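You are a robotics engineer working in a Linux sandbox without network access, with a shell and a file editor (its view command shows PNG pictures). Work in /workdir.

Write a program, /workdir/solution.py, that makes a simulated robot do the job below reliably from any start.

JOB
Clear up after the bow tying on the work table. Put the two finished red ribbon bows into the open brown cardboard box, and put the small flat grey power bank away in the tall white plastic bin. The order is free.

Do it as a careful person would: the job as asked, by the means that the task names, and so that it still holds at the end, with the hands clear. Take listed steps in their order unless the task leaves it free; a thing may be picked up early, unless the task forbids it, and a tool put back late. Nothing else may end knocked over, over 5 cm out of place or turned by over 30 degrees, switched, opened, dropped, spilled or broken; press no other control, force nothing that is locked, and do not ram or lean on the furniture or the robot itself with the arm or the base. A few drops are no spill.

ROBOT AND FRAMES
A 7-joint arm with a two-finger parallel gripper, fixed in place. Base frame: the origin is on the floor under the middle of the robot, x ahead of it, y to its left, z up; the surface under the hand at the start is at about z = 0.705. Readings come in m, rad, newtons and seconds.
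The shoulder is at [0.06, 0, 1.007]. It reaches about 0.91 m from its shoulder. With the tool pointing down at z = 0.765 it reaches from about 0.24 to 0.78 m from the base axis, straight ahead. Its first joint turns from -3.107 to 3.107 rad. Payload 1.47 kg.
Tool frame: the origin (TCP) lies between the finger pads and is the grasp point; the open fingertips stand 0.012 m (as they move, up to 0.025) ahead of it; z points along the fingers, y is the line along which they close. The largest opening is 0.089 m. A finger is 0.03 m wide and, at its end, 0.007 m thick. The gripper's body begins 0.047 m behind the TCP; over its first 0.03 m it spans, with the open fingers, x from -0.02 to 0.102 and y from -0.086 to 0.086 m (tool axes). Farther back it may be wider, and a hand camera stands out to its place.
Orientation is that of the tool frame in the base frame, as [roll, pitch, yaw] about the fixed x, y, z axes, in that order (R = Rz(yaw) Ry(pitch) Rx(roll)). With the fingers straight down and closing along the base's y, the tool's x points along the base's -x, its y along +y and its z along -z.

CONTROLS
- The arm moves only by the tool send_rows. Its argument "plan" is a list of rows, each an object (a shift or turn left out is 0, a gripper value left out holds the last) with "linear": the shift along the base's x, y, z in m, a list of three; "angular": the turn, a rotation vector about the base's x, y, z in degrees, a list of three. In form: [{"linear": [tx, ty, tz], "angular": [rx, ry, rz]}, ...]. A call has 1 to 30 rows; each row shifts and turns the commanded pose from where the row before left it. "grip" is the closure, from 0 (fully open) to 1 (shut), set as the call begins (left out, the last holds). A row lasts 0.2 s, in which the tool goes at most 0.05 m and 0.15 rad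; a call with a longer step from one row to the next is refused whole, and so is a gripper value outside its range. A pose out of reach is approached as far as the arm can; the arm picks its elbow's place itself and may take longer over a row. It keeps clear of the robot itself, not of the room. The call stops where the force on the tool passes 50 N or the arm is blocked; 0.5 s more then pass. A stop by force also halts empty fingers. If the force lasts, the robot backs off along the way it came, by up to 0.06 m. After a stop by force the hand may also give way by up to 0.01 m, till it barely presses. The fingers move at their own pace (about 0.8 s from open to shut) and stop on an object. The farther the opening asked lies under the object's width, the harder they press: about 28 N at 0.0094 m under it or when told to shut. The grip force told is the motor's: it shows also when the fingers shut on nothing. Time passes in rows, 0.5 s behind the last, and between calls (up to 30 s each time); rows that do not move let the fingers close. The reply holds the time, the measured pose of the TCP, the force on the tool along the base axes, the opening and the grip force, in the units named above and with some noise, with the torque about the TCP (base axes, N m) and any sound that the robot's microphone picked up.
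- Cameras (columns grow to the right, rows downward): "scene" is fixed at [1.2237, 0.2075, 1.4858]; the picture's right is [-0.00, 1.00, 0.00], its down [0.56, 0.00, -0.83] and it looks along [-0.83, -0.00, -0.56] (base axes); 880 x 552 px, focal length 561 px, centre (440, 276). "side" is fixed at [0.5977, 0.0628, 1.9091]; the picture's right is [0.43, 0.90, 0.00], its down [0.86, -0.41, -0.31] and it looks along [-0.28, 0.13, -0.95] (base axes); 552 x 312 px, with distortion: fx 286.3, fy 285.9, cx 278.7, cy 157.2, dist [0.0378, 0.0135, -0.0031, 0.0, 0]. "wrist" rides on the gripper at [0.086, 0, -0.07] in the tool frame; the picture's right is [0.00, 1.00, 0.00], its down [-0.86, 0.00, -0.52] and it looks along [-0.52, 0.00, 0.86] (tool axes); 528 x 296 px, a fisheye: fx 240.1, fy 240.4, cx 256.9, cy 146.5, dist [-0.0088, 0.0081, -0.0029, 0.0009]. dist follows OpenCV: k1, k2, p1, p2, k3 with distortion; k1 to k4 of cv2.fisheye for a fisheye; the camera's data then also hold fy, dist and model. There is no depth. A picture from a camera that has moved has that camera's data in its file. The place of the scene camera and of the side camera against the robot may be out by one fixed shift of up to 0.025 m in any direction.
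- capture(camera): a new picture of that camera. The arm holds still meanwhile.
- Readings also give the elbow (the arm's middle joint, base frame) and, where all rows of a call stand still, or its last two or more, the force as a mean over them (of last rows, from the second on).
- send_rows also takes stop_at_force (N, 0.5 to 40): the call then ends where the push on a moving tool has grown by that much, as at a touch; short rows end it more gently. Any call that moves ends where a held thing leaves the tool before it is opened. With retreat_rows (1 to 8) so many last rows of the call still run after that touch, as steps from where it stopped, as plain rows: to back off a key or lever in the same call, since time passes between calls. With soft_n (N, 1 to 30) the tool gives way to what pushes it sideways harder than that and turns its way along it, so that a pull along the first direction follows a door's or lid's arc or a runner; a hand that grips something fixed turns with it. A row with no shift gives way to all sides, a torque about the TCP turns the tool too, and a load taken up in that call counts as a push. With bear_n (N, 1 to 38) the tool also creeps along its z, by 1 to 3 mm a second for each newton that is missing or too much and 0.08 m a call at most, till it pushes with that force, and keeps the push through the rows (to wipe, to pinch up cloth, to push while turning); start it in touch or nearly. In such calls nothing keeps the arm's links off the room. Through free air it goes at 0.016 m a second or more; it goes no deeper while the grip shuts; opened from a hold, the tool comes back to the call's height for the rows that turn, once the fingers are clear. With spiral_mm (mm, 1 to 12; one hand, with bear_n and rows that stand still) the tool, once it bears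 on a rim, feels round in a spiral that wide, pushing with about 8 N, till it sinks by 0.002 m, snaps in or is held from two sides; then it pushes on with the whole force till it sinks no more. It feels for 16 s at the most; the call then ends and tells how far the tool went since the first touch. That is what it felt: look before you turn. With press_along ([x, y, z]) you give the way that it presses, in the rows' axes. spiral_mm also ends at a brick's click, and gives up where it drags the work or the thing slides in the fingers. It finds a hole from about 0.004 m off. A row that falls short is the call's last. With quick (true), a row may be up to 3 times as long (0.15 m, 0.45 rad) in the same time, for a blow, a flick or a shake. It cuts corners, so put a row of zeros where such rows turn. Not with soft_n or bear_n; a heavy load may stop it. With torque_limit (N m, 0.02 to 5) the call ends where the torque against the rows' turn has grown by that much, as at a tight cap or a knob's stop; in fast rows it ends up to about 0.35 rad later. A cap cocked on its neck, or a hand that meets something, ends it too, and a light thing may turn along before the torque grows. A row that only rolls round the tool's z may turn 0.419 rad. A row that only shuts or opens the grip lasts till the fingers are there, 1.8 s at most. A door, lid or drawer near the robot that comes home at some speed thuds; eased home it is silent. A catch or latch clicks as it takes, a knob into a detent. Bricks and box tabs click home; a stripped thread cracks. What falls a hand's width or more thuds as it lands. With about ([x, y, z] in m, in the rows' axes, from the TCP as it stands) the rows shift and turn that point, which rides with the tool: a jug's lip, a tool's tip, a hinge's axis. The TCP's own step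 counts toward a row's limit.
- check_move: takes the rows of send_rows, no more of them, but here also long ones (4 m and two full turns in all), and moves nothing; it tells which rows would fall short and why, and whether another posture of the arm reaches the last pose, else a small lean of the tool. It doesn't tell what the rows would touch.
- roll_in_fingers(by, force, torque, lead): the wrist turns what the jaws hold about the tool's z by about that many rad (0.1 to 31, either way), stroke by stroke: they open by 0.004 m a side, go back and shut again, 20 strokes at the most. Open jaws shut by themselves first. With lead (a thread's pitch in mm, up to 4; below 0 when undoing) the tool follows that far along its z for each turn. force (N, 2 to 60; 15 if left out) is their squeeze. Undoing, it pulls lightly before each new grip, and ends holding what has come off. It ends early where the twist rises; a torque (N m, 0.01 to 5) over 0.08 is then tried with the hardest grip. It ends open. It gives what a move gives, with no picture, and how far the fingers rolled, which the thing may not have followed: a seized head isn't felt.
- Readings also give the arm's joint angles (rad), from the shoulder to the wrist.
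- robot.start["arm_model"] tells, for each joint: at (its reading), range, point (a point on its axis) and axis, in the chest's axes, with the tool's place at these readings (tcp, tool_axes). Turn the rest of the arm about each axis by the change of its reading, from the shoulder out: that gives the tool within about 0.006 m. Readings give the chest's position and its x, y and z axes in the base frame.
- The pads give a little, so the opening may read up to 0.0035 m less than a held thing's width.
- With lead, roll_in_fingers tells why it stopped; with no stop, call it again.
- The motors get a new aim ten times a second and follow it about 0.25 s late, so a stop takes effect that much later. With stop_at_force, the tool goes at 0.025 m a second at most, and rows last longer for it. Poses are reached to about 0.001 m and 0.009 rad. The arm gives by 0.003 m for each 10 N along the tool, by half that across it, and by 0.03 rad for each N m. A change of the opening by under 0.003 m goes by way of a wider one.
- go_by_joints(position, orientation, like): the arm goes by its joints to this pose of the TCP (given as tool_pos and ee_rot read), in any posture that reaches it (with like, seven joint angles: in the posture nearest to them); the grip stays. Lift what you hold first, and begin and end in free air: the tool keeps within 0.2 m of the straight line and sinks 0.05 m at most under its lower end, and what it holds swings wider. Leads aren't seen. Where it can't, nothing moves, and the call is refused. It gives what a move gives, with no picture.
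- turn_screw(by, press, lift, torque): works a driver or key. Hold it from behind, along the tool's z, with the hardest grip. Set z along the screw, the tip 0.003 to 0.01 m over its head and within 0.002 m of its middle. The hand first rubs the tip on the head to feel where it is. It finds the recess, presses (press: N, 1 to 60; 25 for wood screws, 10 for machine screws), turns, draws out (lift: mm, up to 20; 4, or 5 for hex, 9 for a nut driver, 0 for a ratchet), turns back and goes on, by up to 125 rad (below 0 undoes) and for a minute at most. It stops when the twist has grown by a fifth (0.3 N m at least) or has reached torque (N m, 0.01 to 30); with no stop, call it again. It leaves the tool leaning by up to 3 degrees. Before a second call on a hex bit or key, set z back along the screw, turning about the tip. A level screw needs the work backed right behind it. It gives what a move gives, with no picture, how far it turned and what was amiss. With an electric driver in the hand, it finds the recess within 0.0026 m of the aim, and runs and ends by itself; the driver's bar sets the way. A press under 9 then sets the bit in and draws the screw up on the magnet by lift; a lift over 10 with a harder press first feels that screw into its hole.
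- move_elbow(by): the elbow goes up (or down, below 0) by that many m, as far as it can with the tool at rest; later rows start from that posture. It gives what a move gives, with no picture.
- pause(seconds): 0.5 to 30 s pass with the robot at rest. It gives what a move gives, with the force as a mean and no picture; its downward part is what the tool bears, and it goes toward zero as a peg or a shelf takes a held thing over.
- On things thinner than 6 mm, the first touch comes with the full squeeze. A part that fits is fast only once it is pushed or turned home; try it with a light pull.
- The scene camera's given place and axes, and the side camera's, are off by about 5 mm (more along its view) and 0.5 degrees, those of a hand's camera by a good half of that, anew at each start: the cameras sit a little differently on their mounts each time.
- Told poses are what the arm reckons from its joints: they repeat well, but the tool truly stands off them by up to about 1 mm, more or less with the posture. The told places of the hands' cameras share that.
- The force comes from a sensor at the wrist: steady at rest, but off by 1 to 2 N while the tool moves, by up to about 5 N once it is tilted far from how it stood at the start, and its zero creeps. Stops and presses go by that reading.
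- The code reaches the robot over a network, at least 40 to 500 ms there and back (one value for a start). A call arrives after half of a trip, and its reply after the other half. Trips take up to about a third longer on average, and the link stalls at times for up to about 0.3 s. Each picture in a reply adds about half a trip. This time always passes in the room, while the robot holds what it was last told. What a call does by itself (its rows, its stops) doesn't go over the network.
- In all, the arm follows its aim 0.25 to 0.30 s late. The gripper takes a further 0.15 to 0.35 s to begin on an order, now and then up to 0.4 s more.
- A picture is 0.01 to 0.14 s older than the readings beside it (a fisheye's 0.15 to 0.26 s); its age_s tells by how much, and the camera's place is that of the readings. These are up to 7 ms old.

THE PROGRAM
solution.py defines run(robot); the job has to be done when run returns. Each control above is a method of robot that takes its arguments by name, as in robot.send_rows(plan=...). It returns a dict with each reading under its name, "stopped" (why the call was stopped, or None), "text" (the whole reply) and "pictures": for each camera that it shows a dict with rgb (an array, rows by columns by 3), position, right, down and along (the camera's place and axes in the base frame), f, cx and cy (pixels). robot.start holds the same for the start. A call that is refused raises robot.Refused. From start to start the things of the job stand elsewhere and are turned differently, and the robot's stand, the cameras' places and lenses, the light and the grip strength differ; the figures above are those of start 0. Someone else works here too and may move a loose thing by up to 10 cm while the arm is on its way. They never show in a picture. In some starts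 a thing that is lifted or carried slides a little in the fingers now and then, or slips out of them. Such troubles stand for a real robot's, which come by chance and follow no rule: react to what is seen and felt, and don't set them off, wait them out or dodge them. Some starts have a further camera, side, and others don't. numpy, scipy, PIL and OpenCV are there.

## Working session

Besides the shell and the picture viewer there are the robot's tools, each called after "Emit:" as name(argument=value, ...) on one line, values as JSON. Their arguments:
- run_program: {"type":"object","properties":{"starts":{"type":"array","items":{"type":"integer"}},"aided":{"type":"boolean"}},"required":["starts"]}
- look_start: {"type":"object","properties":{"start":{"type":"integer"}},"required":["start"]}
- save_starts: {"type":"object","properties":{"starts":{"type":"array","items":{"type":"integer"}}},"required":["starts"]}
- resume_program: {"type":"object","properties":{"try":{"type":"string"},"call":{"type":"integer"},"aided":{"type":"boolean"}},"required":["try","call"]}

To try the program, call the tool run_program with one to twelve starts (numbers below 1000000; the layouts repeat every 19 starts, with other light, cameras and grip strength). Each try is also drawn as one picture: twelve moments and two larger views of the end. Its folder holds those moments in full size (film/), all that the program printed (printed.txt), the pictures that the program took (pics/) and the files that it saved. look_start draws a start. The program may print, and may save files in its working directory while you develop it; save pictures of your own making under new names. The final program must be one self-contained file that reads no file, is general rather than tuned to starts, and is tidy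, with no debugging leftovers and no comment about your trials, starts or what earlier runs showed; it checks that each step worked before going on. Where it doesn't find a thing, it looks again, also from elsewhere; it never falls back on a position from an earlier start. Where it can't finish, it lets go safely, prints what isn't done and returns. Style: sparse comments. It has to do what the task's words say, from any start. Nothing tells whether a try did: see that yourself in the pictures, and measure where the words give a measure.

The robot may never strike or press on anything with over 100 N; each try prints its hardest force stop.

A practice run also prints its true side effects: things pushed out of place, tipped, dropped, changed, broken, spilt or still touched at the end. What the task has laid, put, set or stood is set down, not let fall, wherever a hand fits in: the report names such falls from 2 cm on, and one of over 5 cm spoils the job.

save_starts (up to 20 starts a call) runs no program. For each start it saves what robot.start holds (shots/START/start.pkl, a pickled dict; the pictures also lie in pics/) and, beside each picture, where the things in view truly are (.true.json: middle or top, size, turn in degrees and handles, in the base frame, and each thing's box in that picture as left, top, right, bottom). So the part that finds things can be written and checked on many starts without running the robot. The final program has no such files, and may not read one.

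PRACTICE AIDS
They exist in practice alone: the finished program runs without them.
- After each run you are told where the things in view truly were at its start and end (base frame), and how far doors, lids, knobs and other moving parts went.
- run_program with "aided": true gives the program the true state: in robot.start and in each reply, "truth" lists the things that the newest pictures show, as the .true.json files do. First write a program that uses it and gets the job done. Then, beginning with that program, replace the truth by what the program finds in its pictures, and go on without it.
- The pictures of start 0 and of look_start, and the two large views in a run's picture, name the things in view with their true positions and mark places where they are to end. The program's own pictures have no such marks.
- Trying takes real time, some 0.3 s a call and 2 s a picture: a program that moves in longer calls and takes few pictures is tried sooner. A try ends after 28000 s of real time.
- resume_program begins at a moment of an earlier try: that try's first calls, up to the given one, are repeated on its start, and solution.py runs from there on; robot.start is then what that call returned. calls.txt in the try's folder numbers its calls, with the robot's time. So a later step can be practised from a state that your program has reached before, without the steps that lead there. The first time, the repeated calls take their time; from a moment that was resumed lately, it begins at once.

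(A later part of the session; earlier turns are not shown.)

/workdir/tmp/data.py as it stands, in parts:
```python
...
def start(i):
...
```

```bash
cd /workdir && ls && ls src tmp runs && cat src/p1.py
```

```text
pics
runs
shots
solution.py
src
start0
tmp
runs:
002_start0
003_start0
004_start0
004_start1
004_start3
005_start0
006_start0
007_start0
008_start3
009_start3

src:
p1.py
p2.py

tmp:
a.png
b.png
cam.py
data.py
lib.py
lib2.py
m1.png
m2.png
m3.png
m4.png
m5.png
mont.py
stats.py
t1.py
"""Puts the two ribbon bows into the cardboard box and the power bank into the tall bin.

The hand only fits into the bin when it holds the power bank by its thickness, so the bank is
first stood on end, taken again from above, and then lowered until it rests in the bin.

A tool pose is (x, y, z, heading, pitch): the heading is the direction of the tool's x axis,
and the pitch swings the fingers from straight down toward it. Angles are in degrees.
"""
import itertools
from collections import namedtuple

import cv2
import numpy as np
from scipy import ndimage
from scipy.spatial.transform import Rotation

TABLE = 0.705
FLOOR = TABLE + 0.004  # inside the tray, the box or the bin
CLUTTER = 0.05  # height assumed for whatever is not bare table
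UP = np.array([0.0, 0.0, 1.0])

SHOULDER = np.array([0.06, 0.0, 1.007])
UPPER_ARM, FOREARM, FOREARM_SKEW = 0.2977, 0.3511, np.radians(12.75)
WRIST_BACK, WRIST_OFFSET = 0.247, 0.076
FULL_OPENING = 0.0887

BANK_LENGTH, BANK_WIDTH, BANK_THICKNESS = 0.112, 0.056, 0.020
BIN_GRIP_PITCH = 15.0
BOW_GRIP = 0.0105
BOW_COUNT = 2

# (azimuth, radius, height) of the tool; the later ones are for looking again
VIEWPOINTS = [(5, 0.38, 1.20), (58, 0.50, 1.18), (-35, 0.42, 1.20), (30, 0.58, 1.15),
              (85, 0.42, 1.20), (35, 0.30, 1.20)]


class Retry(Exception):
    """A step did not work out; look again and start it anew."""


def unit(v):
    return v / (np.linalg.norm(v, axis=-1, keepdims=True) + 1e-12)


def wrap(angle, period=360.0):
    return (angle + period / 2) % period - period / 2


def spin(angle):
    a = np.radians(angle)
    c, s, o = np.cos(a), np.sin(a), np.zeros_like(a)
    return np.stack([np.stack([c, -s, o], -1), np.stack([s, c, o], -1),
                     np.stack([o, o, o + 1], -1)], -2)


def carry(points, origin, rotation):
    return origin[..., None, :] + points @ np.swapaxes(rotation, -1, -2)


def combinations(*values):
    return np.stack(np.meshgrid(*values, indexing="ij"), -1).reshape(-1, len(values)).astype(float)


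def polar(point):
    d = np.asarray(point)[..., :2] - SHOULDER[:2]
    return np.degrees(np.arctan2(d[..., 1], d[..., 0])), np.linalg.norm(d, axis=-1)


def from_polar(azimuth, radius):
    a = np.radians(azimuth)
    return SHOULDER[:2] + np.stack([radius * np.cos(a), radius * np.sin(a)], -1)


# ---------------------------------------------------------------- the arm's geometry

def tool_axes(pose):
    h, p = np.radians(pose[..., 3]), np.radians(pose[..., 4])
    x = np.stack([np.cos(h) * np.cos(p), np.sin(h) * np.cos(p), np.sin(p)], -1)
    z = np.stack([np.cos(h) * np.sin(p), np.sin(h) * np.sin(p), -np.cos(p)], -1)
    return np.stack([x, np.cross(z, x), z], -1)


def raised(pose, by):
    return pose + np.array([0, 0, by, 0, 0])


def unwound(pose):
    """The same pose, with the heading that lies within the last joint's range."""
    pose = np.array(pose, float)
    azimuth = polar(pose)[0]
    pose[..., 3] = azimuth + wrap(pose[..., 3] - azimuth)
    return pose


def fingertip(opening):
    return np.sqrt(0.055 ** 2 - (opening / 2 - 0.0088) ** 2) - 0.030


def knuckle(opening):
    return 0.0512 + 0.39 * opening


def hand_balls(opening):
    """Spheres (x, y, z, radius) in the tool frame: the fingers, and the rest of the hand."""
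    side, tip = opening / 2, fingertip(opening)
    fingers, body = [], []
    for s in (-1, 1):
        for x in (-0.011, 0.011):
            fingers += [(x, s * (side + 0.004), tip - 0.005, 0.005),
                        (x, s * (side + 0.008), -0.010, 0.008)]
        body += [(0, s * (knuckle(opening) - 0.007), -0.052 - 0.15 * opening, 0.008),
                 (0, s * (side + 0.018), -0.036, 0.012),
                 (0, s * 0.026, -0.070, 0.026), (0, s * 0.018, -0.110, 0.033),
                 (0, s * 0.010, -0.145, 0.037), (0, s * 0.042, -0.170, 0.012),
                 (-0.048, s * 0.011, -0.091, 0.009), (-0.048, s * 0.011, -0.124, 0.009)]
    body += [(0.090, 0, -0.089, 0.019), (0.060, 0, -0.118, 0.008)]
    body += [(0, 0, z, 0.039) for z in (-0.180, -0.205, -0.230, -0.255)]
    return np.array(fingers), np.array(body)


Posture = namedtuple("Posture", "balls radii stretch bend roll")


def posture(pose):
    """The elbow-up posture: spheres round wrist and forearm, and how strained it is."""
    axes = tool_axes(pose)
    ahead = axes[..., 2]
    back = pose[..., :3] - WRIST_BACK * ahead
    wrist = back - WRIST_OFFSET * unit((back - SHOULDER) * [1, 1, 0])
    for _ in range(8):
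        d = wrist - SHOULDER
        out, stretch = unit(d * [1, 1, 0]), np.linalg.norm(d, axis=-1)
        cosine = (FOREARM ** 2 + stretch ** 2 - UPPER_ARM ** 2) / (2 * FOREARM * stretch)
        slope = np.arcsin(d[..., 2] / stretch) - np.arccos(np.clip(cosine, -1, 1)) - FOREARM_SKEW
        fore = out * np.cos(slope)[..., None] + UP * np.sin(slope)[..., None]
        along = np.sum(fore * ahead, -1)
        offset = unit(fore - along[..., None] * ahead)
        wrist = 0.3 * wrist + 0.7 * (back - WRIST_OFFSET * offset)
    across = np.cross(offset, ahead)
    balls = [wrist + 0.04 * across, wrist - 0.04 * across, wrist + 0.04 * offset]
    balls += [wrist - k * fore for k in (0, 0.06, 0.12, 0.19, 0.27)]
    radii = np.array([0.04, 0.04, 0.04, 0.04, 0.042, 0.045, 0.05, 0.06])
    plain = polar(pose)[0] - pose[..., 3]
    roll = -np.degrees(np.arctan2(np.sum(offset * axes[..., 1], -1),
                                  np.sum(offset * axes[..., 0], -1)))
    return Posture(np.stack(balls, -2), radii, np.linalg.norm(wrist - SHOULDER, axis=-1),
                   np.degrees(np.arccos(np.clip(along, -1, 1))), plain + wrap(roll - plain))


def excess(value, limit, scale):
    return (np.maximum(value - limit, 0) / scale) ** 2


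def strain(pose):
    """0 for an easy pose, about 1 near a limit of the arm, and large beyond it."""
    p = posture(pose)
    return (excess(p.stretch, 0.625, 0.015) + 100 * (p.stretch > 0.645)
            + excess(-p.stretch, -0.26, 0.04) + excess(-p.bend, -30, 25)
            + excess(np.abs(p.roll), 135, 15))


def between(a, b, t):
    """Poses from a to b, going round the arm's base rather than across it."""
    t = np.asarray(t)[:, None]
    poses = a + (b - a) * t
    ends = np.array([polar(a), polar(b)])
    poses[:, :2] = from_polar(*(ends[0] + (ends[1] - ends[0]) * t).T)
    return poses


def travel_lengths(poses):
    """Distance covered along the poses, a turn counting as the shift that takes as long."""
    d = np.diff(poses, axis=0)
    steps = np.maximum(np.linalg.norm(d[:, :3], axis=1), np.linalg.norm(d[:, 3:], axis=1) / 170)
    return np.r_[0, np.cumsum(steps)]


def densify(waypoints, step=0.01):
    poses = [waypoints[0][None]]
    for a, b in zip(waypoints, waypoints[1:]):
        length = travel_lengths(between(a, b, np.linspace(0, 1, 9)))[-1]
        poses.append(between(a, b, np.linspace(0, 1, int(length / step) + 2)[1:]))
    return np.concatenate(poses)
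```

```bash
cd /workdir && cat src/p2.py
```

```text
# ---------------------------------------------------------------- seeing

def soft(x, scale):
    return 0.5 + 0.5 * np.tanh(x / scale)


# Colours are (log brightness, log red/green, log blue/green), the last two less the table's.
def teal(c):
    return soft(0.11 - c[..., 1], 0.04) * soft(0.16 - np.abs(c[..., 2]), 0.04)


def grey(c):
    return soft(0.125 - np.abs(c[..., 1] - 0.255), 0.04) * soft(0.14 - np.abs(c[..., 2]), 0.04)


def brown(c):
    return soft(c[..., 1] - 0.38, 0.06) * soft(-0.24 - c[..., 2], 0.08)


def red(c):
    return soft(c[..., 1] + 1.2 * np.minimum(c[..., 2], 0) - 0.5, 0.1)


def log_colours(rgb):
    log = np.log(cv2.GaussianBlur(rgb.astype(np.float32), (0, 0), 0.9) + 5)
    return np.dstack([log.mean(2), log[..., 0] - log[..., 1], log[..., 2] - log[..., 1]])


def table_tint(rgb):
    c = log_colours(rgb).reshape(-1, 3)
    c = c[c[:, 0] > np.median(c[:, 0])]
    c = c[c[:, 1] < np.percentile(c[:, 1], 5) + 0.07]
    return np.median(c, 0) * np.float32([0, 1, 1])


class View:
    """A picture of the wrist camera, with the hand and what it holds masked out."""

    def __init__(self, camera, tint, hidden=()):
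        self.camera = camera
        self.position = np.asarray(camera["position"], float)
        self.axes = np.array([camera["right"], camera["down"], camera["along"]], float).T
        colours = log_colours(camera["rgb"]) - tint
        rows, columns = np.indices(colours.shape[:2])
        blind = np.hypot(columns - camera["cx"], rows - camera["cy"]) > 1.08 * camera["f"]
        blind = blind.astype(np.uint8)
        for points in hidden:
            cv2.fillConvexPoly(blind, cv2.convexHull(self.project(points).astype(np.int32)), 1)
        blind = cv2.dilate(blind, np.ones((9, 9), np.uint8))
        self.data = np.dstack([colours, 1 - blind]).astype(np.float32)

    def project(self, points):
        camera, k = self.camera, self.camera["dist"]
        p = ((points - self.position) @ self.axes).astype(np.float32)
        r = np.hypot(p[..., 0], p[..., 1]) + 1e-9
        t = np.minimum(np.arctan2(r, p[..., 2]), 1.5)
        t2 = t * t
        scale = t * (1 + t2 * (k[0] + t2 * (k[1] + t2 * (k[2] + t2 * k[3])))) / r
        return np.stack([camera["cx"] - 0.5 + camera["f"] * scale * p[..., 0],
                         camera["cy"] - 0.5 + camera["fy"] * scale * p[..., 1]], -1)

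    def sample(self, points):
        """Colours at a two-dimensional array of points, and whether each is in view."""
        values = cv2.remap(self.data, self.project(points).astype(np.float32), None,
                           cv2.INTER_LINEAR)
        return values[..., :3], values[..., 3] > 0.99


def hand_outlines(opening):
    """Point sets in the tool frame whose hulls cover the hand as its camera sees it."""
    side, tip = opening / 2, fingertip(opening)
    parts = [[(side, tip), (side + 0.007, tip), (side + 0.014, tip - 0.02),
              (side + 0.016, -0.035), (side - 0.001, -0.035)],
             [(side - 0.003, -0.024), (side + 0.02, -0.022), (knuckle(opening), -0.055),
              (knuckle(opening), -0.075), (0.010, -0.06)]]
    hulls = [np.array([(x, s * y, z) for x in (-0.016, 0.016) for y, z in part])
             for s in (-1, 1) for part in parts]
    return hulls + [combinations([0.02], np.linspace(-0.05, 0.05, 5), [-0.047, -0.09])]


def plane(centre, half_x, half_y, step, yaw=0.0):
    xs, ys = (np.arange(-round(h / step), round(h / step) + 1) * step for h in (half_x, half_y))
    points = combinations(xs, ys, [0]) @ spin(yaw).T + centre
    return points.reshape(len(xs), len(ys), 3)


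def colour_map(views, colour, points, unseen=0.0):
    total, count = 0.0, 0
    for view in views:
        values, seen = view.sample(points)
        total, count = total + colour(values) * seen, count + seen
    return np.where(count > 0, total / np.maximum(count, 1), unseen).astype(np.float32)


class Shape:
    """An upright, possibly tapered block, with sample points along its edges."""

    def __init__(self, top, foot, height, colour, corner=0.0, fillet=0.0, lip=0.0, hollow=False):
        self.top, self.foot, self.height = np.array(top) / 2, np.array(foot) / 2, height
        self.colour, self.corner, self.lip, self.hollow = colour, corner, lip, hollow
        self.corners = np.concatenate([combinations([-x, x], [-y, y], [z]) for (x, y), z in
                                       ((self.top, height / 2), (self.foot, -height / 2))])
        self.inside = combinations(*(np.array([-0.5, 0, 0.5]) * h for h in self.top), [height / 2])
        edges = []
        for quarter in range(4):
            out, along, _ = spin(90.0 * quarter).round().T
            i, j = quarter % 2, 1 - quarter % 2
            wall = unit(out - UP * (self.top[i] - self.foot[i]) / height)
            rings = [(self.top, 1, bool(lip)), (self.foot, -1, False)]
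            if lip:
                rings.append((self.top - lip, 1, True))
            for half, sign, always in rings:
                middle = out * (half[i] - fillet) + sign * UP * (height / 2 - fillet)
                reach = along * (half[j] - corner)
                edges.append((middle - reach, middle + reach, wall, sign * UP, fillet, always))
            foot, top = (np.r_[(out + along)[:2] * (half - corner), z] for half, z in
                         ((self.foot, fillet - height / 2), (self.top - lip, height / 2 - fillet)))
            edges.append((foot, top, wall, along, corner, False))
        samples = []
        for index, (a, b, face, other, radius, always) in enumerate(edges):
            length = np.linalg.norm(b - a)
            count = int(np.clip(length / max(self.top.max(), height / 2) * 5, 2, 10))
            samples += [(a + (b - a) * (k + 0.5) / count, unit(b - a), face, other, radius,
                         always, length / count, index) for k in range(count)]
        (self.points, self.tangents, self.faces, self.other_faces, self.radii, self.always,
         self.lengths, self.edge) = map(np.array, zip(*samples))


BOX = Shape((0.22, 0.15), (0.22, 0.15), 0.08, brown, hollow=True)
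BIN = Shape((0.303, 0.189), (0.261, 0.144), 0.27, grey, corner=0.025, lip=0.01, hollow=True)
FLAT, ON_EDGE, ON_END = (
    Shape(size[:2], size[:2], size[2], grey, corner=0.005, fillet=0.004)
    for size in ((BANK_LENGTH, BANK_WIDTH, BANK_THICKNESS),
                 (BANK_LENGTH, BANK_THICKNESS, BANK_WIDTH),
                 (BANK_WIDTH, BANK_THICKNESS, BANK_LENGTH)))

Thing = namedtuple("Thing", "shape centre yaw score")


def match(views, shape, centres, rotations, probe):
    """How well the shape's outline fits the views, for each of many poses (0 to 1)."""
    edge_sum = edge_seen = edge_all = fill_sum = fill_seen = 0.0
    for view in views:
        eye = np.einsum("ni,nij->nj", view.position - centres, rotations)
        ray = eye[:, None] - shape.points
        distance = np.linalg.norm(ray, axis=-1, keepdims=True)
        outline = ((np.sum(ray * shape.faces, -1) > 0) ^ (np.sum(ray * shape.other_faces, -1) > 0))
        normal = np.cross(shape.tangents, ray / distance)
        weight = (outline | shape.always) * shape.lengths * np.linalg.norm(normal, axis=-1)
        outward = np.where(shape.always[:, None], shape.faces, shape.faces + shape.other_faces)
        normal = unit(normal * np.sign(np.sum(normal * outward, -1, keepdims=True)))
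        points = shape.points + normal * shape.radii[:, None]
        reach = normal * np.maximum(probe, 1.5 * distance / view.camera["f"])
        inner, inner_seen = view.sample(carry(points - reach, centres, rotations))
        outer, outer_seen = view.sample(carry(points + reach, centres, rotations))
        contrast = np.linalg.norm((inner - outer) * np.float32([0.5, 1, 1]), axis=-1)
        seen = weight * (inner_seen & outer_seen)
        edge_sum += np.sum(seen * shape.colour(inner) * contrast / (contrast + 0.08), 1)
        edge_seen, edge_all = edge_seen + seen.sum(1), np.maximum(edge_all, weight.sum(1))
        values, seen = view.sample(carry(shape.inside, centres, rotations))
        fill_sum, fill_seen = fill_sum + np.sum(shape.colour(values) * seen, 1), fill_seen + seen.sum(1)
    fill = (fill_sum + 0.5) / (fill_seen + 0.5)
    return fill * edge_sum / np.maximum(edge_seen, 0.45 * edge_all + 1e-9)


def climb(score, start, turn_arm, probes):
    """Pattern search over shifts and a last parameter, a turn, with ever finer probes."""
    best = np.array(start, float)
    offsets = combinations(*[[0, -1, 1]] * len(best))
    for probe in probes:
        step = np.r_[[probe] * (len(best) - 1), np.degrees(probe / turn_arm)] * 0.6
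        for _ in range(8):
            trials = best + offsets * step
            scores = score(trials, probe)
            index = np.argmax(scores - 2e-3 * np.abs(offsets).sum(1))
            best = trials[index]
            if index == 0:
                break
    return best, float(scores[index])


def refine(views, thing, coarsest=0.006):
    shape, z = thing.shape, thing.centre[2]

    def score(p, probe):
        return match(views, shape, np.c_[p[:, :2], np.full(len(p), z)], spin(p[:, 2]), probe)

    probes = [p for p in (0.012, 0.006, 0.003, 0.0015, 0.0008) if p <= coarsest]
    best, value = climb(score, [*thing.centre[:2], thing.yaw], shape.top[0], probes)
    return Thing(shape, np.r_[best[:2], z], best[2], value)


def search(views, shape, middle, half, allowed, support=TABLE):
    """The best fitting places of a shape within a square, best first."""
    step = min(0.018, shape.top[1] * 0.45 + 0.002)
    centres = plane(np.r_[middle[:2], support + shape.height / 2], half, half, step)
    likely = colour_map(views, shape.colour, centres + UP * shape.height / 2, unseen=0.6) > 0.4
    seen = sum(view.sample(centres)[1] for view in views) > 0
    centres = centres[likely & seen & allowed(centres)]
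    turns = np.arange(0, 180, min(15, np.degrees(1.3 * step / shape.top[0])))
    if len(centres) == 0:
        return []
    scores = np.array([match(views, shape, centres, spin(np.full(len(centres), yaw)), 0.75 * step)
                       for yaw in turns])
    best, yaws, found = scores.max(0), turns[scores.argmax(0)], []
    while len(found) < 8 and best.max() > 0.1:
        k = best.argmax()
        found.append(refine(views, Thing(shape, centres[k], yaws[k], 0.0), 0.75 * step))
        best[np.linalg.norm(centres - centres[k], axis=1) < 1.9 * step] = 0
    return sorted(found, key=lambda thing: -thing.score)


def shift(a, b):
    """How far a thing has moved between two sightings, at its ends."""
    arm = 0.04 if a.shape is None else a.shape.top[0]
    return np.linalg.norm(a.centre - b.centre) + arm * abs(np.radians(wrap(a.yaw - b.yaw, 180)))


def local(thing, points):
    return (points - thing.centre) @ spin(thing.yaw)


def covers(thing, points, margin=0.0):
    return np.all(np.abs(local(thing, points)[..., :2]) < thing.shape.top + margin, axis=-1)


def bow_pattern(yaw, step):
    """Weights for a bow whose loops lie along yaw and whose tails lie to the left of that."""
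    u, v, _ = np.moveaxis(plane(np.zeros(3), 0.058, 0.058, step) @ spin(yaw), -1, 0)
    r, u = np.hypot(u, v), np.abs(u)
    loops = soft(0.038 - u, 0.004) * np.exp(-(v / 0.006) ** 2)
    beside = (u > 0.019) * (u < 0.052) * np.exp(-((np.abs(v) - 0.016) / 0.004) ** 2)
    beyond = np.exp(-((u - 0.050) / 0.004) ** 2) * (np.abs(v) < 0.016)
    tails = (r > 0.012) * (r < 0.055) * (v > u)
    parts = ((loops, 1.0), (beside, -0.7), (beyond, -0.3), (tails, 0.6))
    return sum(weight * part / part.sum() for part, weight in parts).astype(np.float32)


def bows_near(views, middle, half, step, height=FLOOR + 0.009):
    """Bows within a square, best first; a bow's centre is its knot."""
    points = plane(np.r_[middle[:2], height], half + 0.06, half + 0.06, step)
    redness = colour_map(views, red, points)
    turns = np.arange(0, 360, 4.0)
    scores = np.array([cv2.filter2D(redness, -1, bow_pattern(yaw, step),
                                    borderType=cv2.BORDER_CONSTANT) for yaw in turns])
    best, yaws, found = scores.max(0), turns[scores.argmax(0)], []
    best[np.abs(points[..., :2] - middle[:2]).max(-1) > half] = 0
    while best.max() > 0.7:
        k = np.unravel_index(best.argmax(), best.shape)
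        found.append(Thing(None, points[k], yaws[k], float(best[k])))
        best[np.linalg.norm(points - points[k], axis=-1) < 0.065] = 0
    return found


class Ground:
    """The table as seen from above: where it is, and how far each spot is from any clutter."""

    STEP = 0.004

    def __init__(self, views):
        self.views = views
        self.points = plane(np.r_[SHOULDER[0] + 0.45, SHOULDER[1], TABLE], 0.55, 1.0, self.STEP)
        bare = np.max([colour_map([view], teal, self.points) for view in views], 0) > 0.5
        self.bare = ndimage.binary_opening(ndimage.binary_closing(bare), iterations=2)
        self.table = np.zeros(bare.shape, np.uint8)
        labels, _ = ndimage.label(self.bare)
        sizes = np.bincount(labels.ravel())
        cells = np.argwhere(self.bare & (sizes[labels] > 300))[:, ::-1].astype(np.int32)
        if len(cells):
            cv2.fillConvexPoly(self.table, cv2.convexHull(cells), 1)
        self.room = ndimage.distance_transform_edt(self.bare) * self.STEP

    def at(self, layer, points):
        index = np.round((points[..., :2] - self.points[0, 0, :2]) / self.STEP).astype(int)
        index = np.clip(index, 0, np.array(layer.shape) - 1)
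        return layer[index[..., 0], index[..., 1]]

    def on_table(self, points):
        return (self.at(self.table, points) > 0) & (polar(points)[1] < 0.92)

    def leave_out(self, thing):
        bare = self.bare | covers(thing, self.points, 0.02)
        self.room = ndimage.distance_transform_edt(bare) * self.STEP

    def bows(self):
        points = self.points + UP * 0.013
        mask = ndimage.binary_closing(colour_map(self.views, red, points) > 0.4, iterations=2)
        labels, count = ndimage.label(mask, np.ones((3, 3)))
        found = []
        for label in range(1, count + 1):
            blob = points[labels == label]
            middle = (blob.min(0) + blob.max(0)) / 2
            # the bundle of loose ribbon is far larger than two bows
            if 0.0006 < len(blob) * self.STEP ** 2 < 0.009 and self.on_table(middle):
                found += bows_near(self.views, middle, np.ptp(blob, axis=0).max() / 2, 0.002)
        bows = []
        for bow in sorted(found, key=lambda b: -b.score):
            if all(np.linalg.norm(bow.centre - other.centre) > 0.06 for other in bows):
                bows.append(bow)
        return bows
```

```bash
cd /workdir && cat tmp/data.py tmp/cam.py tmp/lib2.py tmp/t1.py; nproc; free -g
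```

```text
import pickle,json,numpy as np
def start(i):
    s=pickle.load(open(f'/workdir/shots/{i}/start.pkl','rb')); T={}
    for c in s['pictures']:
        for t in json.load(open(f'/workdir/shots/{i}/pics/000_{c}.true.json'))['things']:
            T.setdefault(t['name'],{})[tuple(t['centre'])]=t
    T={k:list(v.values()) for k,v in T.items()}
    p=np.array(T['grey power bank'][0]['centre'])
    T['ribbon bow']=[dict(centre=(p+[.286,-.133,-.002]).tolist(),yaw=96),dict(centre=(p+[.299,-.04,-.002]).tolist(),yaw=-94)]
    return s,T
import numpy as np, cv2, pickle, json
def project(c,P):
    d=np.asarray(P,float)-np.asarray(c['position'])
    x,y,z=d@np.asarray(c['right']),d@np.asarray(c['down']),d@np.asarray(c['along'])
    fy=c.get('fy',c['f'])
    if c.get('model')=='fisheye':
        r=np.hypot(x,y)+1e-12; t=np.arctan2(r,z); k=c['dist']; t2=t*t
        s=t*(1+t2*(k[0]+t2*(k[1]+t2*(k[2]+t2*k[3]))))/r; u,v=x*s,y*s
    else:
        u,v=x/z,y/z
        if 'dist' in c:
            k=c['dist']; r2=u*u+v*v; g=1+r2*(k[0]+r2*(k[1]+r2*k[4]))
            u,v=u*g+2*k[2]*u*v+k[3]*(r2+2*u*u),v*g+k[2]*(r2+2*v*v)+2*k[3]*u*v
    return np.stack([c['cx']+c['f']*u,c['cy']+fy*v],-1)
def warp(c,o,ex,ey,a,b,res):
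    A,B=np.meshgrid(np.arange(a[0],a[1],res),np.arange(b[0],b[1],res))
    uv=project(c,np.asarray(o)+A[...,None]*np.asarray(ex)+B[...,None]*np.asarray(ey)).astype(np.float32)
    return cv2.remap(np.ascontiguousarray(c['rgb']),uv[...,0]-.5,uv[...,1]-.5,cv2.INTER_CUBIC)
def grid(im,a,b,res,step=.02):
    im=im.copy(); o=im.copy()
    for v in np.arange(np.ceil(a[0]/step)*step,a[1],step):
        x=int(round((v-a[0])/res)); cv2.line(o,(x,0),(x,im.shape[0]),(0,255,0),1); cv2.putText(im,'%d'%round(v*1000),(x-12,12),0,.35,(255,255,0),1)
    for v in np.arange(np.ceil(b[0]/step)*step,b[1],step):
        y=int(round((v-b[0])/res)); cv2.line(o,(0,y),(im.shape[1],y),(0,255,0),1); cv2.putText(im,'%d'%round(v*1000),(0,y+4),0,.35,(255,255,0),1)
    return cv2.addWeighted(im,.8,o,.2,0)
def load(f):
    c=json.load(open(f[:-4]+'.json')); c['rgb']=cv2.imread(f)[:,:,::-1]; return c
import numpy as np, pickle
from scipy.spatial.transform import Rotation as Rot
LOG=open('log.txt','w')
def log(*a): print(*a,file=LOG,flush=True)
def ori(psi,phi): return Rot.from_euler('ZY',[psi,-phi],degrees=True).as_matrix()@np.diag([1.,-1,-1])
class A:
    def __init__(s,r):
        s.r=r; s.last=r.start; s.log=[]; s.sync(180)
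    def sync(s,near):
        R=Rot.from_euler('xyz',s.last['ee_rot']).as_matrix(); s.R=R
        psi=np.degrees(np.arctan2(R[0,1],-R[1,1])); psi=near+(psi-near+180)%360-180
        s.c=np.r_[s.last['tool_pos'],psi,np.degrees(np.arcsin(R[2,0]))]
    def show(s,tag=''):
        l=s.last; R=Rot.from_euler('xyz',l['ee_rot']).as_matrix()
        log(tag,l['clock'],np.round(s.c,3).tolist(),'err',np.round((l['tool_pos']-s.c[:3])*1e3,1),np.round(np.degrees(Rot.from_matrix(R@s.R.T).as_rotvec()),1),'F',l['force'],'w',l['width'],l['grasp_force'],'q',np.round(l['joint angles'],2).tolist(),l['stopped'] or '',[(l[k]) for k in l if k.startswith(('out of','sound'))] or '')
    def go(s,t,step=.04,**k):
        t=np.array(t,float); d=t-s.c
        n=int(max(1,np.ceil(np.linalg.norm(d[:3])/step),np.ceil(np.hypot(d[3],d[4])/7)))
        rows=[];R=s.R
        for i in range(1,n+1):
            R2=ori(*(s.c+d*i/n)[3:]); rows.append({'linear':(d[:3]/n).tolist(),'angular':np.degrees(Rot.from_matrix(R2@R.T).as_rotvec()).tolist()}); R=R2
        s.last=s.r.send_rows(plan=rows,**k); s.c=t; s.R=R
        s.show()
        if s.last['stopped'] or any(k.startswith('out of') for k in s.last): s.sync(t[3])
    def grip(s,w,n=1):
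        s.last=s.r.send_rows(plan=[{}]*n,grip=float(np.clip(1-w/.0887,0,1))); s.show('grip')
    def rest(s):
        s.last=s.r.pause(seconds=.5); s.show('rest')
    def elbow(s):
        s.last=s.r.move_elbow(by=.3); s.show('elbow')
    def cap(s,c,tag=''):
        o=s.r.capture(camera=c); s.log.append((tag,c,o,s.last)); s.T=o['truth']
        return o
    def truth(s,name):
        t=[t for t in s.T if t['name']==name]
        log('   T',[(x['centre'],x.get('yaw'),x.get('tilt'),x.get('foot_top_z')) for x in t]); return t
import sys,time; sys.path.insert(0,'tmp')
from data import *
exec(open('src/p1.py').read()+open('src/p2.py').read())
def mkview(s,tint=None):
    c=s['pictures']['wrist']; R=Rotation.from_euler('xyz',s['ee_rot']).as_matrix()
    return View(c,table_tint(c['rgb']) if tint is None else tint,[carry(h,np.array(s['tool_pos']),R) for h in hand_outlines(s['width'])])
def err(t,T,off=0): return '%.2f e%4.0f %3.0f'%(t.score,1e3*np.linalg.norm(t.centre[:2]-T['centre'][:2]),wrap(t.yaw-T['yaw']-off,180))
def rival(f,T): 
    r=[t.score for t in f if np.linalg.norm(t.centre[:2]-T['centre'][:2])>.03]; return ' r%.2f'%(r[0] if r else 0)
if __name__=='__main__':
  for i in range(int(sys.argv[1]),int(sys.argv[2])):
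    s,T=start(i); t0=time.time(); v=mkview(s); g=Ground([v]); o=[]
    for shape,n,off in ((BOX,'small packing box',90),(BIN,'white plastic bin',0),(FLAT,'grey power bank',0)):
        f=search([v],shape,np.array([.5,.2]),.75,g.on_table)
        o.append(err(f[0],T[n][0],off)+rival(f,T[n][0]) if f else 'none')
    b=g.bows()
    o.append(' '.join(min((err(x,t,90) for t in T['ribbon bow']),key=lambda s:float(s[6:10])) for x in b))
    print(i,np.round(table_tint(s['pictures']['wrist']['rgb'])[1:],2),' | '.join(o),'%.1fs'%(time.time()-t0))
2
               total        used        free      shared  buff/cache   available
Mem:               3           0           3           0           0           3
Swap:              0           0           0
```

View /workdir/start0/pics/000_scene.png

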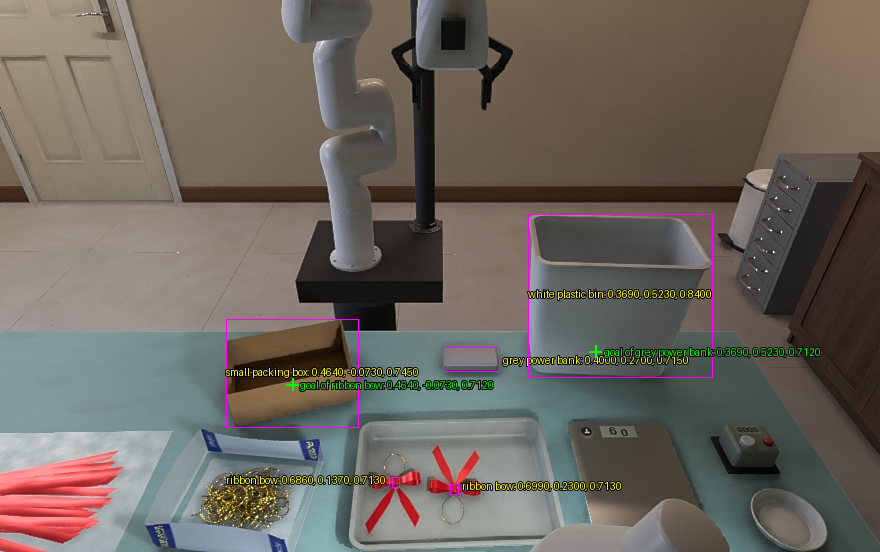

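View /workdir/runs/008_start3/film.png

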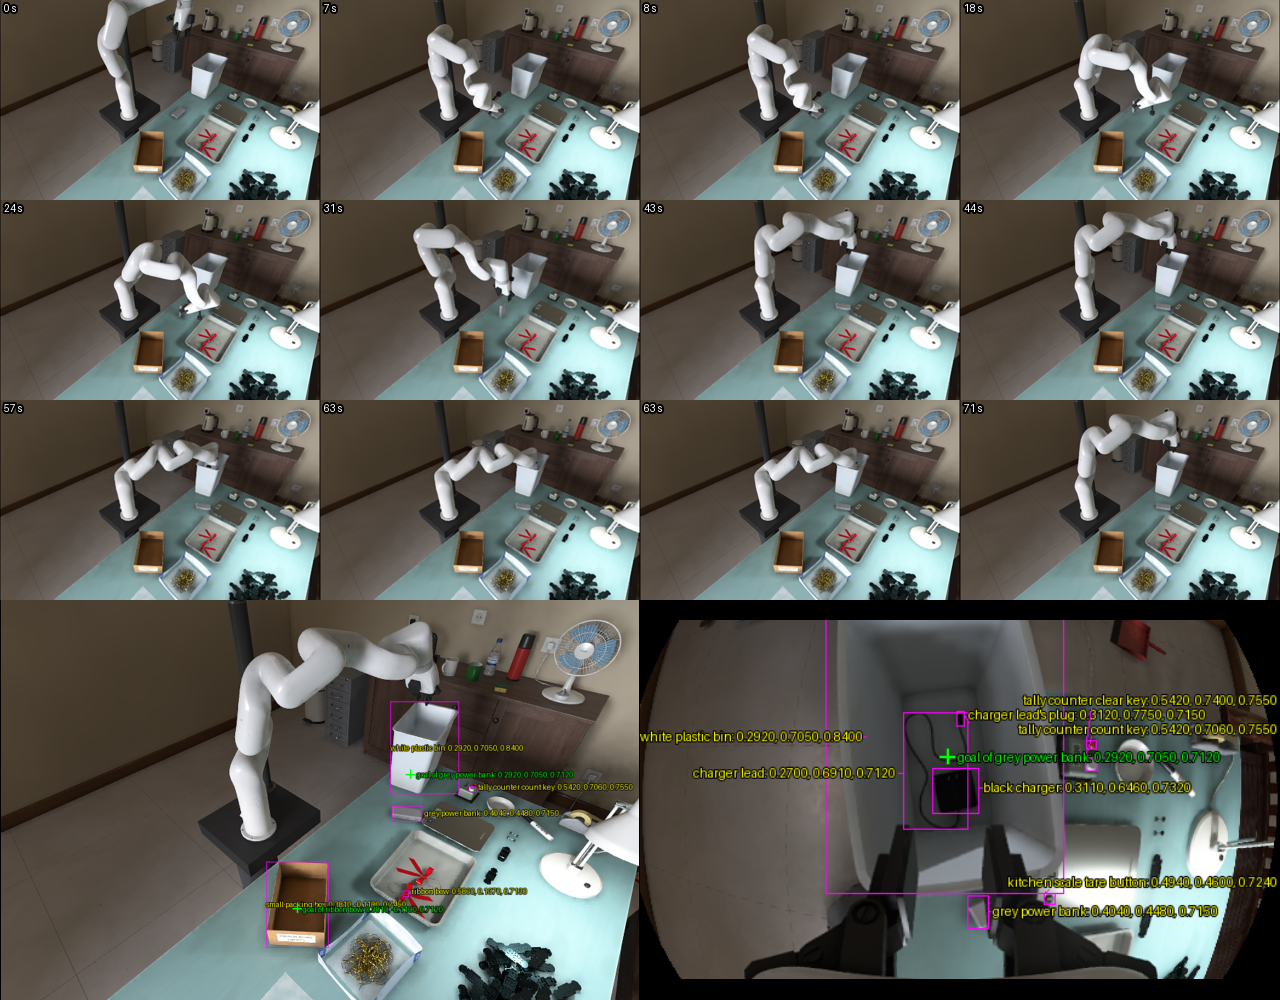

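```bash
cd /workdir && cat solution.py | tail -70; python -c "
import sys; sys.path.insert(0,'tmp')
from data import *
import numpy as np
for i in range(19):
    s,T=start(i)
    f=lambda n: '(%.2f %.2f %4.0f)'%(*T[n][0]['centre'][:2],T[n][0]['yaw'])
    print(i,np.round(s['tool_pos'],2),'bank',f('grey power bank'),'box',f('small packing box'),'bin',f('white plastic bin'))
print(list(T))
"
```

```text
import numpy as np, pickle
from scipy.spatial.transform import Rotation as Rot
LOG=open('log.txt','w')
def log(*a): print(*a,file=LOG,flush=True)
def ori(psi,phi): return Rot.from_euler('ZY',[psi,-phi],degrees=True).as_matrix()@np.diag([1.,-1,-1])
class A:
    def __init__(s,r):
        s.r=r; s.last=r.start; s.log=[]; s.sync(180)
    def sync(s,near):
        R=Rot.from_euler('xyz',s.last['ee_rot']).as_matrix(); s.R=R
        psi=np.degrees(np.arctan2(R[0,1],-R[1,1])); psi=near+(psi-near+180)%360-180
        s.c=np.r_[s.last['tool_pos'],psi,np.degrees(np.arcsin(R[2,0]))]
    def show(s,tag=''):
        l=s.last; R=Rot.from_euler('xyz',l['ee_rot']).as_matrix()
        log(tag,l['clock'],np.round(s.c,3).tolist(),'err',np.round((l['tool_pos']-s.c[:3])*1e3,1),np.round(np.degrees(Rot.from_matrix(R@s.R.T).as_rotvec()),1),'F',l['force'],'w',l['width'],l['grasp_force'],'q',np.round(l['joint angles'],2).tolist(),l['stopped'] or '',[(l[k]) for k in l if k.startswith(('out of','sound'))] or '')
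    def go(s,t,step=.04,**k):
        t=np.array(t,float); d=t-s.c
        n=int(max(1,np.ceil(np.linalg.norm(d[:3])/step),np.ceil(np.hypot(d[3],d[4])/7)))
        rows=[];R=s.R
        for i in range(1,n+1):
            R2=ori(*(s.c+d*i/n)[3:]); rows.append({'linear':(d[:3]/n).tolist(),'angular':np.degrees(Rot.from_matrix(R2@R.T).as_rotvec()).tolist()}); R=R2
        s.last=s.r.send_rows(plan=rows,**k); s.c=t; s.R=R
        s.show()
        if s.last['stopped'] or any(k.startswith('out of') for k in s.last): s.sync(t[3])
    def grip(s,w,n=1):
        s.last=s.r.send_rows(plan=[{}]*n,grip=float(np.clip(1-w/.0887,0,1))); s.show('grip')
    def rest(s):
        s.last=s.r.pause(seconds=.5); s.show('rest')
    def elbow(s):
        s.last=s.r.move_elbow(by=.3); s.show('elbow')
    def cap(s,c,tag=''):
        o=s.r.capture(camera=c); s.log.append((tag,c,o,s.last)); s.T=o['truth']
        return o
    def truth(s,name):
        t=[t for t in s.T if t['name']==name]
        log('   T',[(x['centre'],x.get('yaw'),x.get('tilt'),x.get('foot_top_z')) for x in t]); return t
def run(robot):
    a=A(robot); PB='grey power bank'; a.sync(90)
    y=94; u=np.array([np.cos(np.radians(y)),np.sin(np.radians(y)),0]); v=np.array([u[1],-u[0],0]); b=np.array([.29,.663,0])+.005*v
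    c0=a.c.copy(); c1=np.array([*(b-.06*u+[0,0,1.125]),y,30])
    for f in (.25,.5,.65,.8,1):
        a.go(c0+f*(c1-c0),step=.03); a.cap('wrist'); a.truth(PB); a.truth('white plastic bin')
        if a.last['grasp_force']<5: return
    a.go([*(b+.0*u+[0,0,.98]),y,25],stop_at_force=4); a.cap('wrist')
    a.go([*(b+.04*u+[0,0,.85]),y,15],stop_at_force=4); a.cap('wrist'); a.cap('scene'); a.truth(PB)
    a.go([*(b+.04*u+[0,0,.81]),y,15],step=.002,stop_at_force=2.5); a.rest(); a.cap('wrist'); a.cap('scene'); a.truth(PB)
    a.grip(.03); a.cap('wrist'); a.truth(PB)
    a.go([*(b+.04*u+[0,0,.87]),y,15],step=.01); a.go([*(b+[0,0,.98]),y,25]); a.cap('wrist'); a.truth(PB)
    a.go([*(b-.06*u+[0,0,1.1]),y,30]); a.cap('wrist'); a.truth(PB)
    pickle.dump(a.log,open('log.pkl','wb'))
0 [0.4  0.23 1.24] bank (0.40 0.27   90) box (0.46 -0.07 -163) bin (0.37 0.52   87)
1 [0.26 0.25 1.25] bank (0.35 0.27   90) box (0.39 0.01  -13) bin (0.33 0.70  -81)
2 [0.38 0.02 1.2 ] bank (0.35 0.27   90) box (0.36 -0.08 -158) bin (0.36 0.62  -60)
3 [0.26 0.29 1.25] bank (0.30 0.27   90) box (0.38 -0.11   39) bin (0.29 0.66   94)
4 [ 0.32 -0.01  1.22] bank (0.30 0.32   90) box (0.39 -0.02  150) bin (0.30 0.64  -97)
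5 [0.16 0.36 1.21] bank (0.35 0.32   90) box (0.33 -0.01 -168) bin (0.37 0.57   90)
6 [0.22 0.3  1.26] bank (0.35 0.27   90) box (0.43 0.06  179) bin (0.35 0.50    3)
7 [0.31 0.09 1.2 ] bank (0.30 0.27   90) box (0.39 -0.09  135) bin (0.32 0.52   90)
8 [0.3  0.11 1.23] bank (0.35 0.27   90) box (0.35 -0.02   49) bin (0.32 0.55   92)
9 [0.28 0.27 1.2 ] bank (0.35 0.22   90) box (0.33 -0.17    9) bin (0.38 0.48  -70)
10 [0.38 0.11 1.26] bank (0.30 0.22   90) box (0.40 -0.17  155) bin (0.32 0.66   67)
11 [0.4  0.22 1.2 ] bank (0.35 0.32   90) box (0.34 0.06  -24) bin (0.35 0.56   62)
12 [0.29 0.21 1.19] bank (0.35 0.27   90) box (0.36 0.01  142) bin (0.34 0.73   68)
13 [0.21 0.24 1.28] bank (0.35 0.27   90) box (0.39 -0.07  176) bin (0.41 0.58   88)
14 [0.32 0.01 1.3 ] bank (0.30 0.32   90) box (0.31 0.07 -139) bin (0.28 0.60   76)
15 [ 0.46 -0.07  1.21] bank (0.35 0.27   90) box (0.38 0.02 -139) bin (0.35 0.66 -105)
16 [0.29 0.23 1.19] bank (0.35 0.27   90) box (0.41 -0.15  175) bin (0.34 0.57   69)
17 [0.32 0.01 1.27] bank (0.35 0.22   90) box (0.37 0.01  145) bin (0.33 0.56   83)
18 [0.35 0.15 1.23] bank (0.35 0.22   90) box (0.43 -0.11  -64) bin (0.41 0.62   91)
['ribbon bow', 'small packing box', 'grey power bank', 'white plastic bin']
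```

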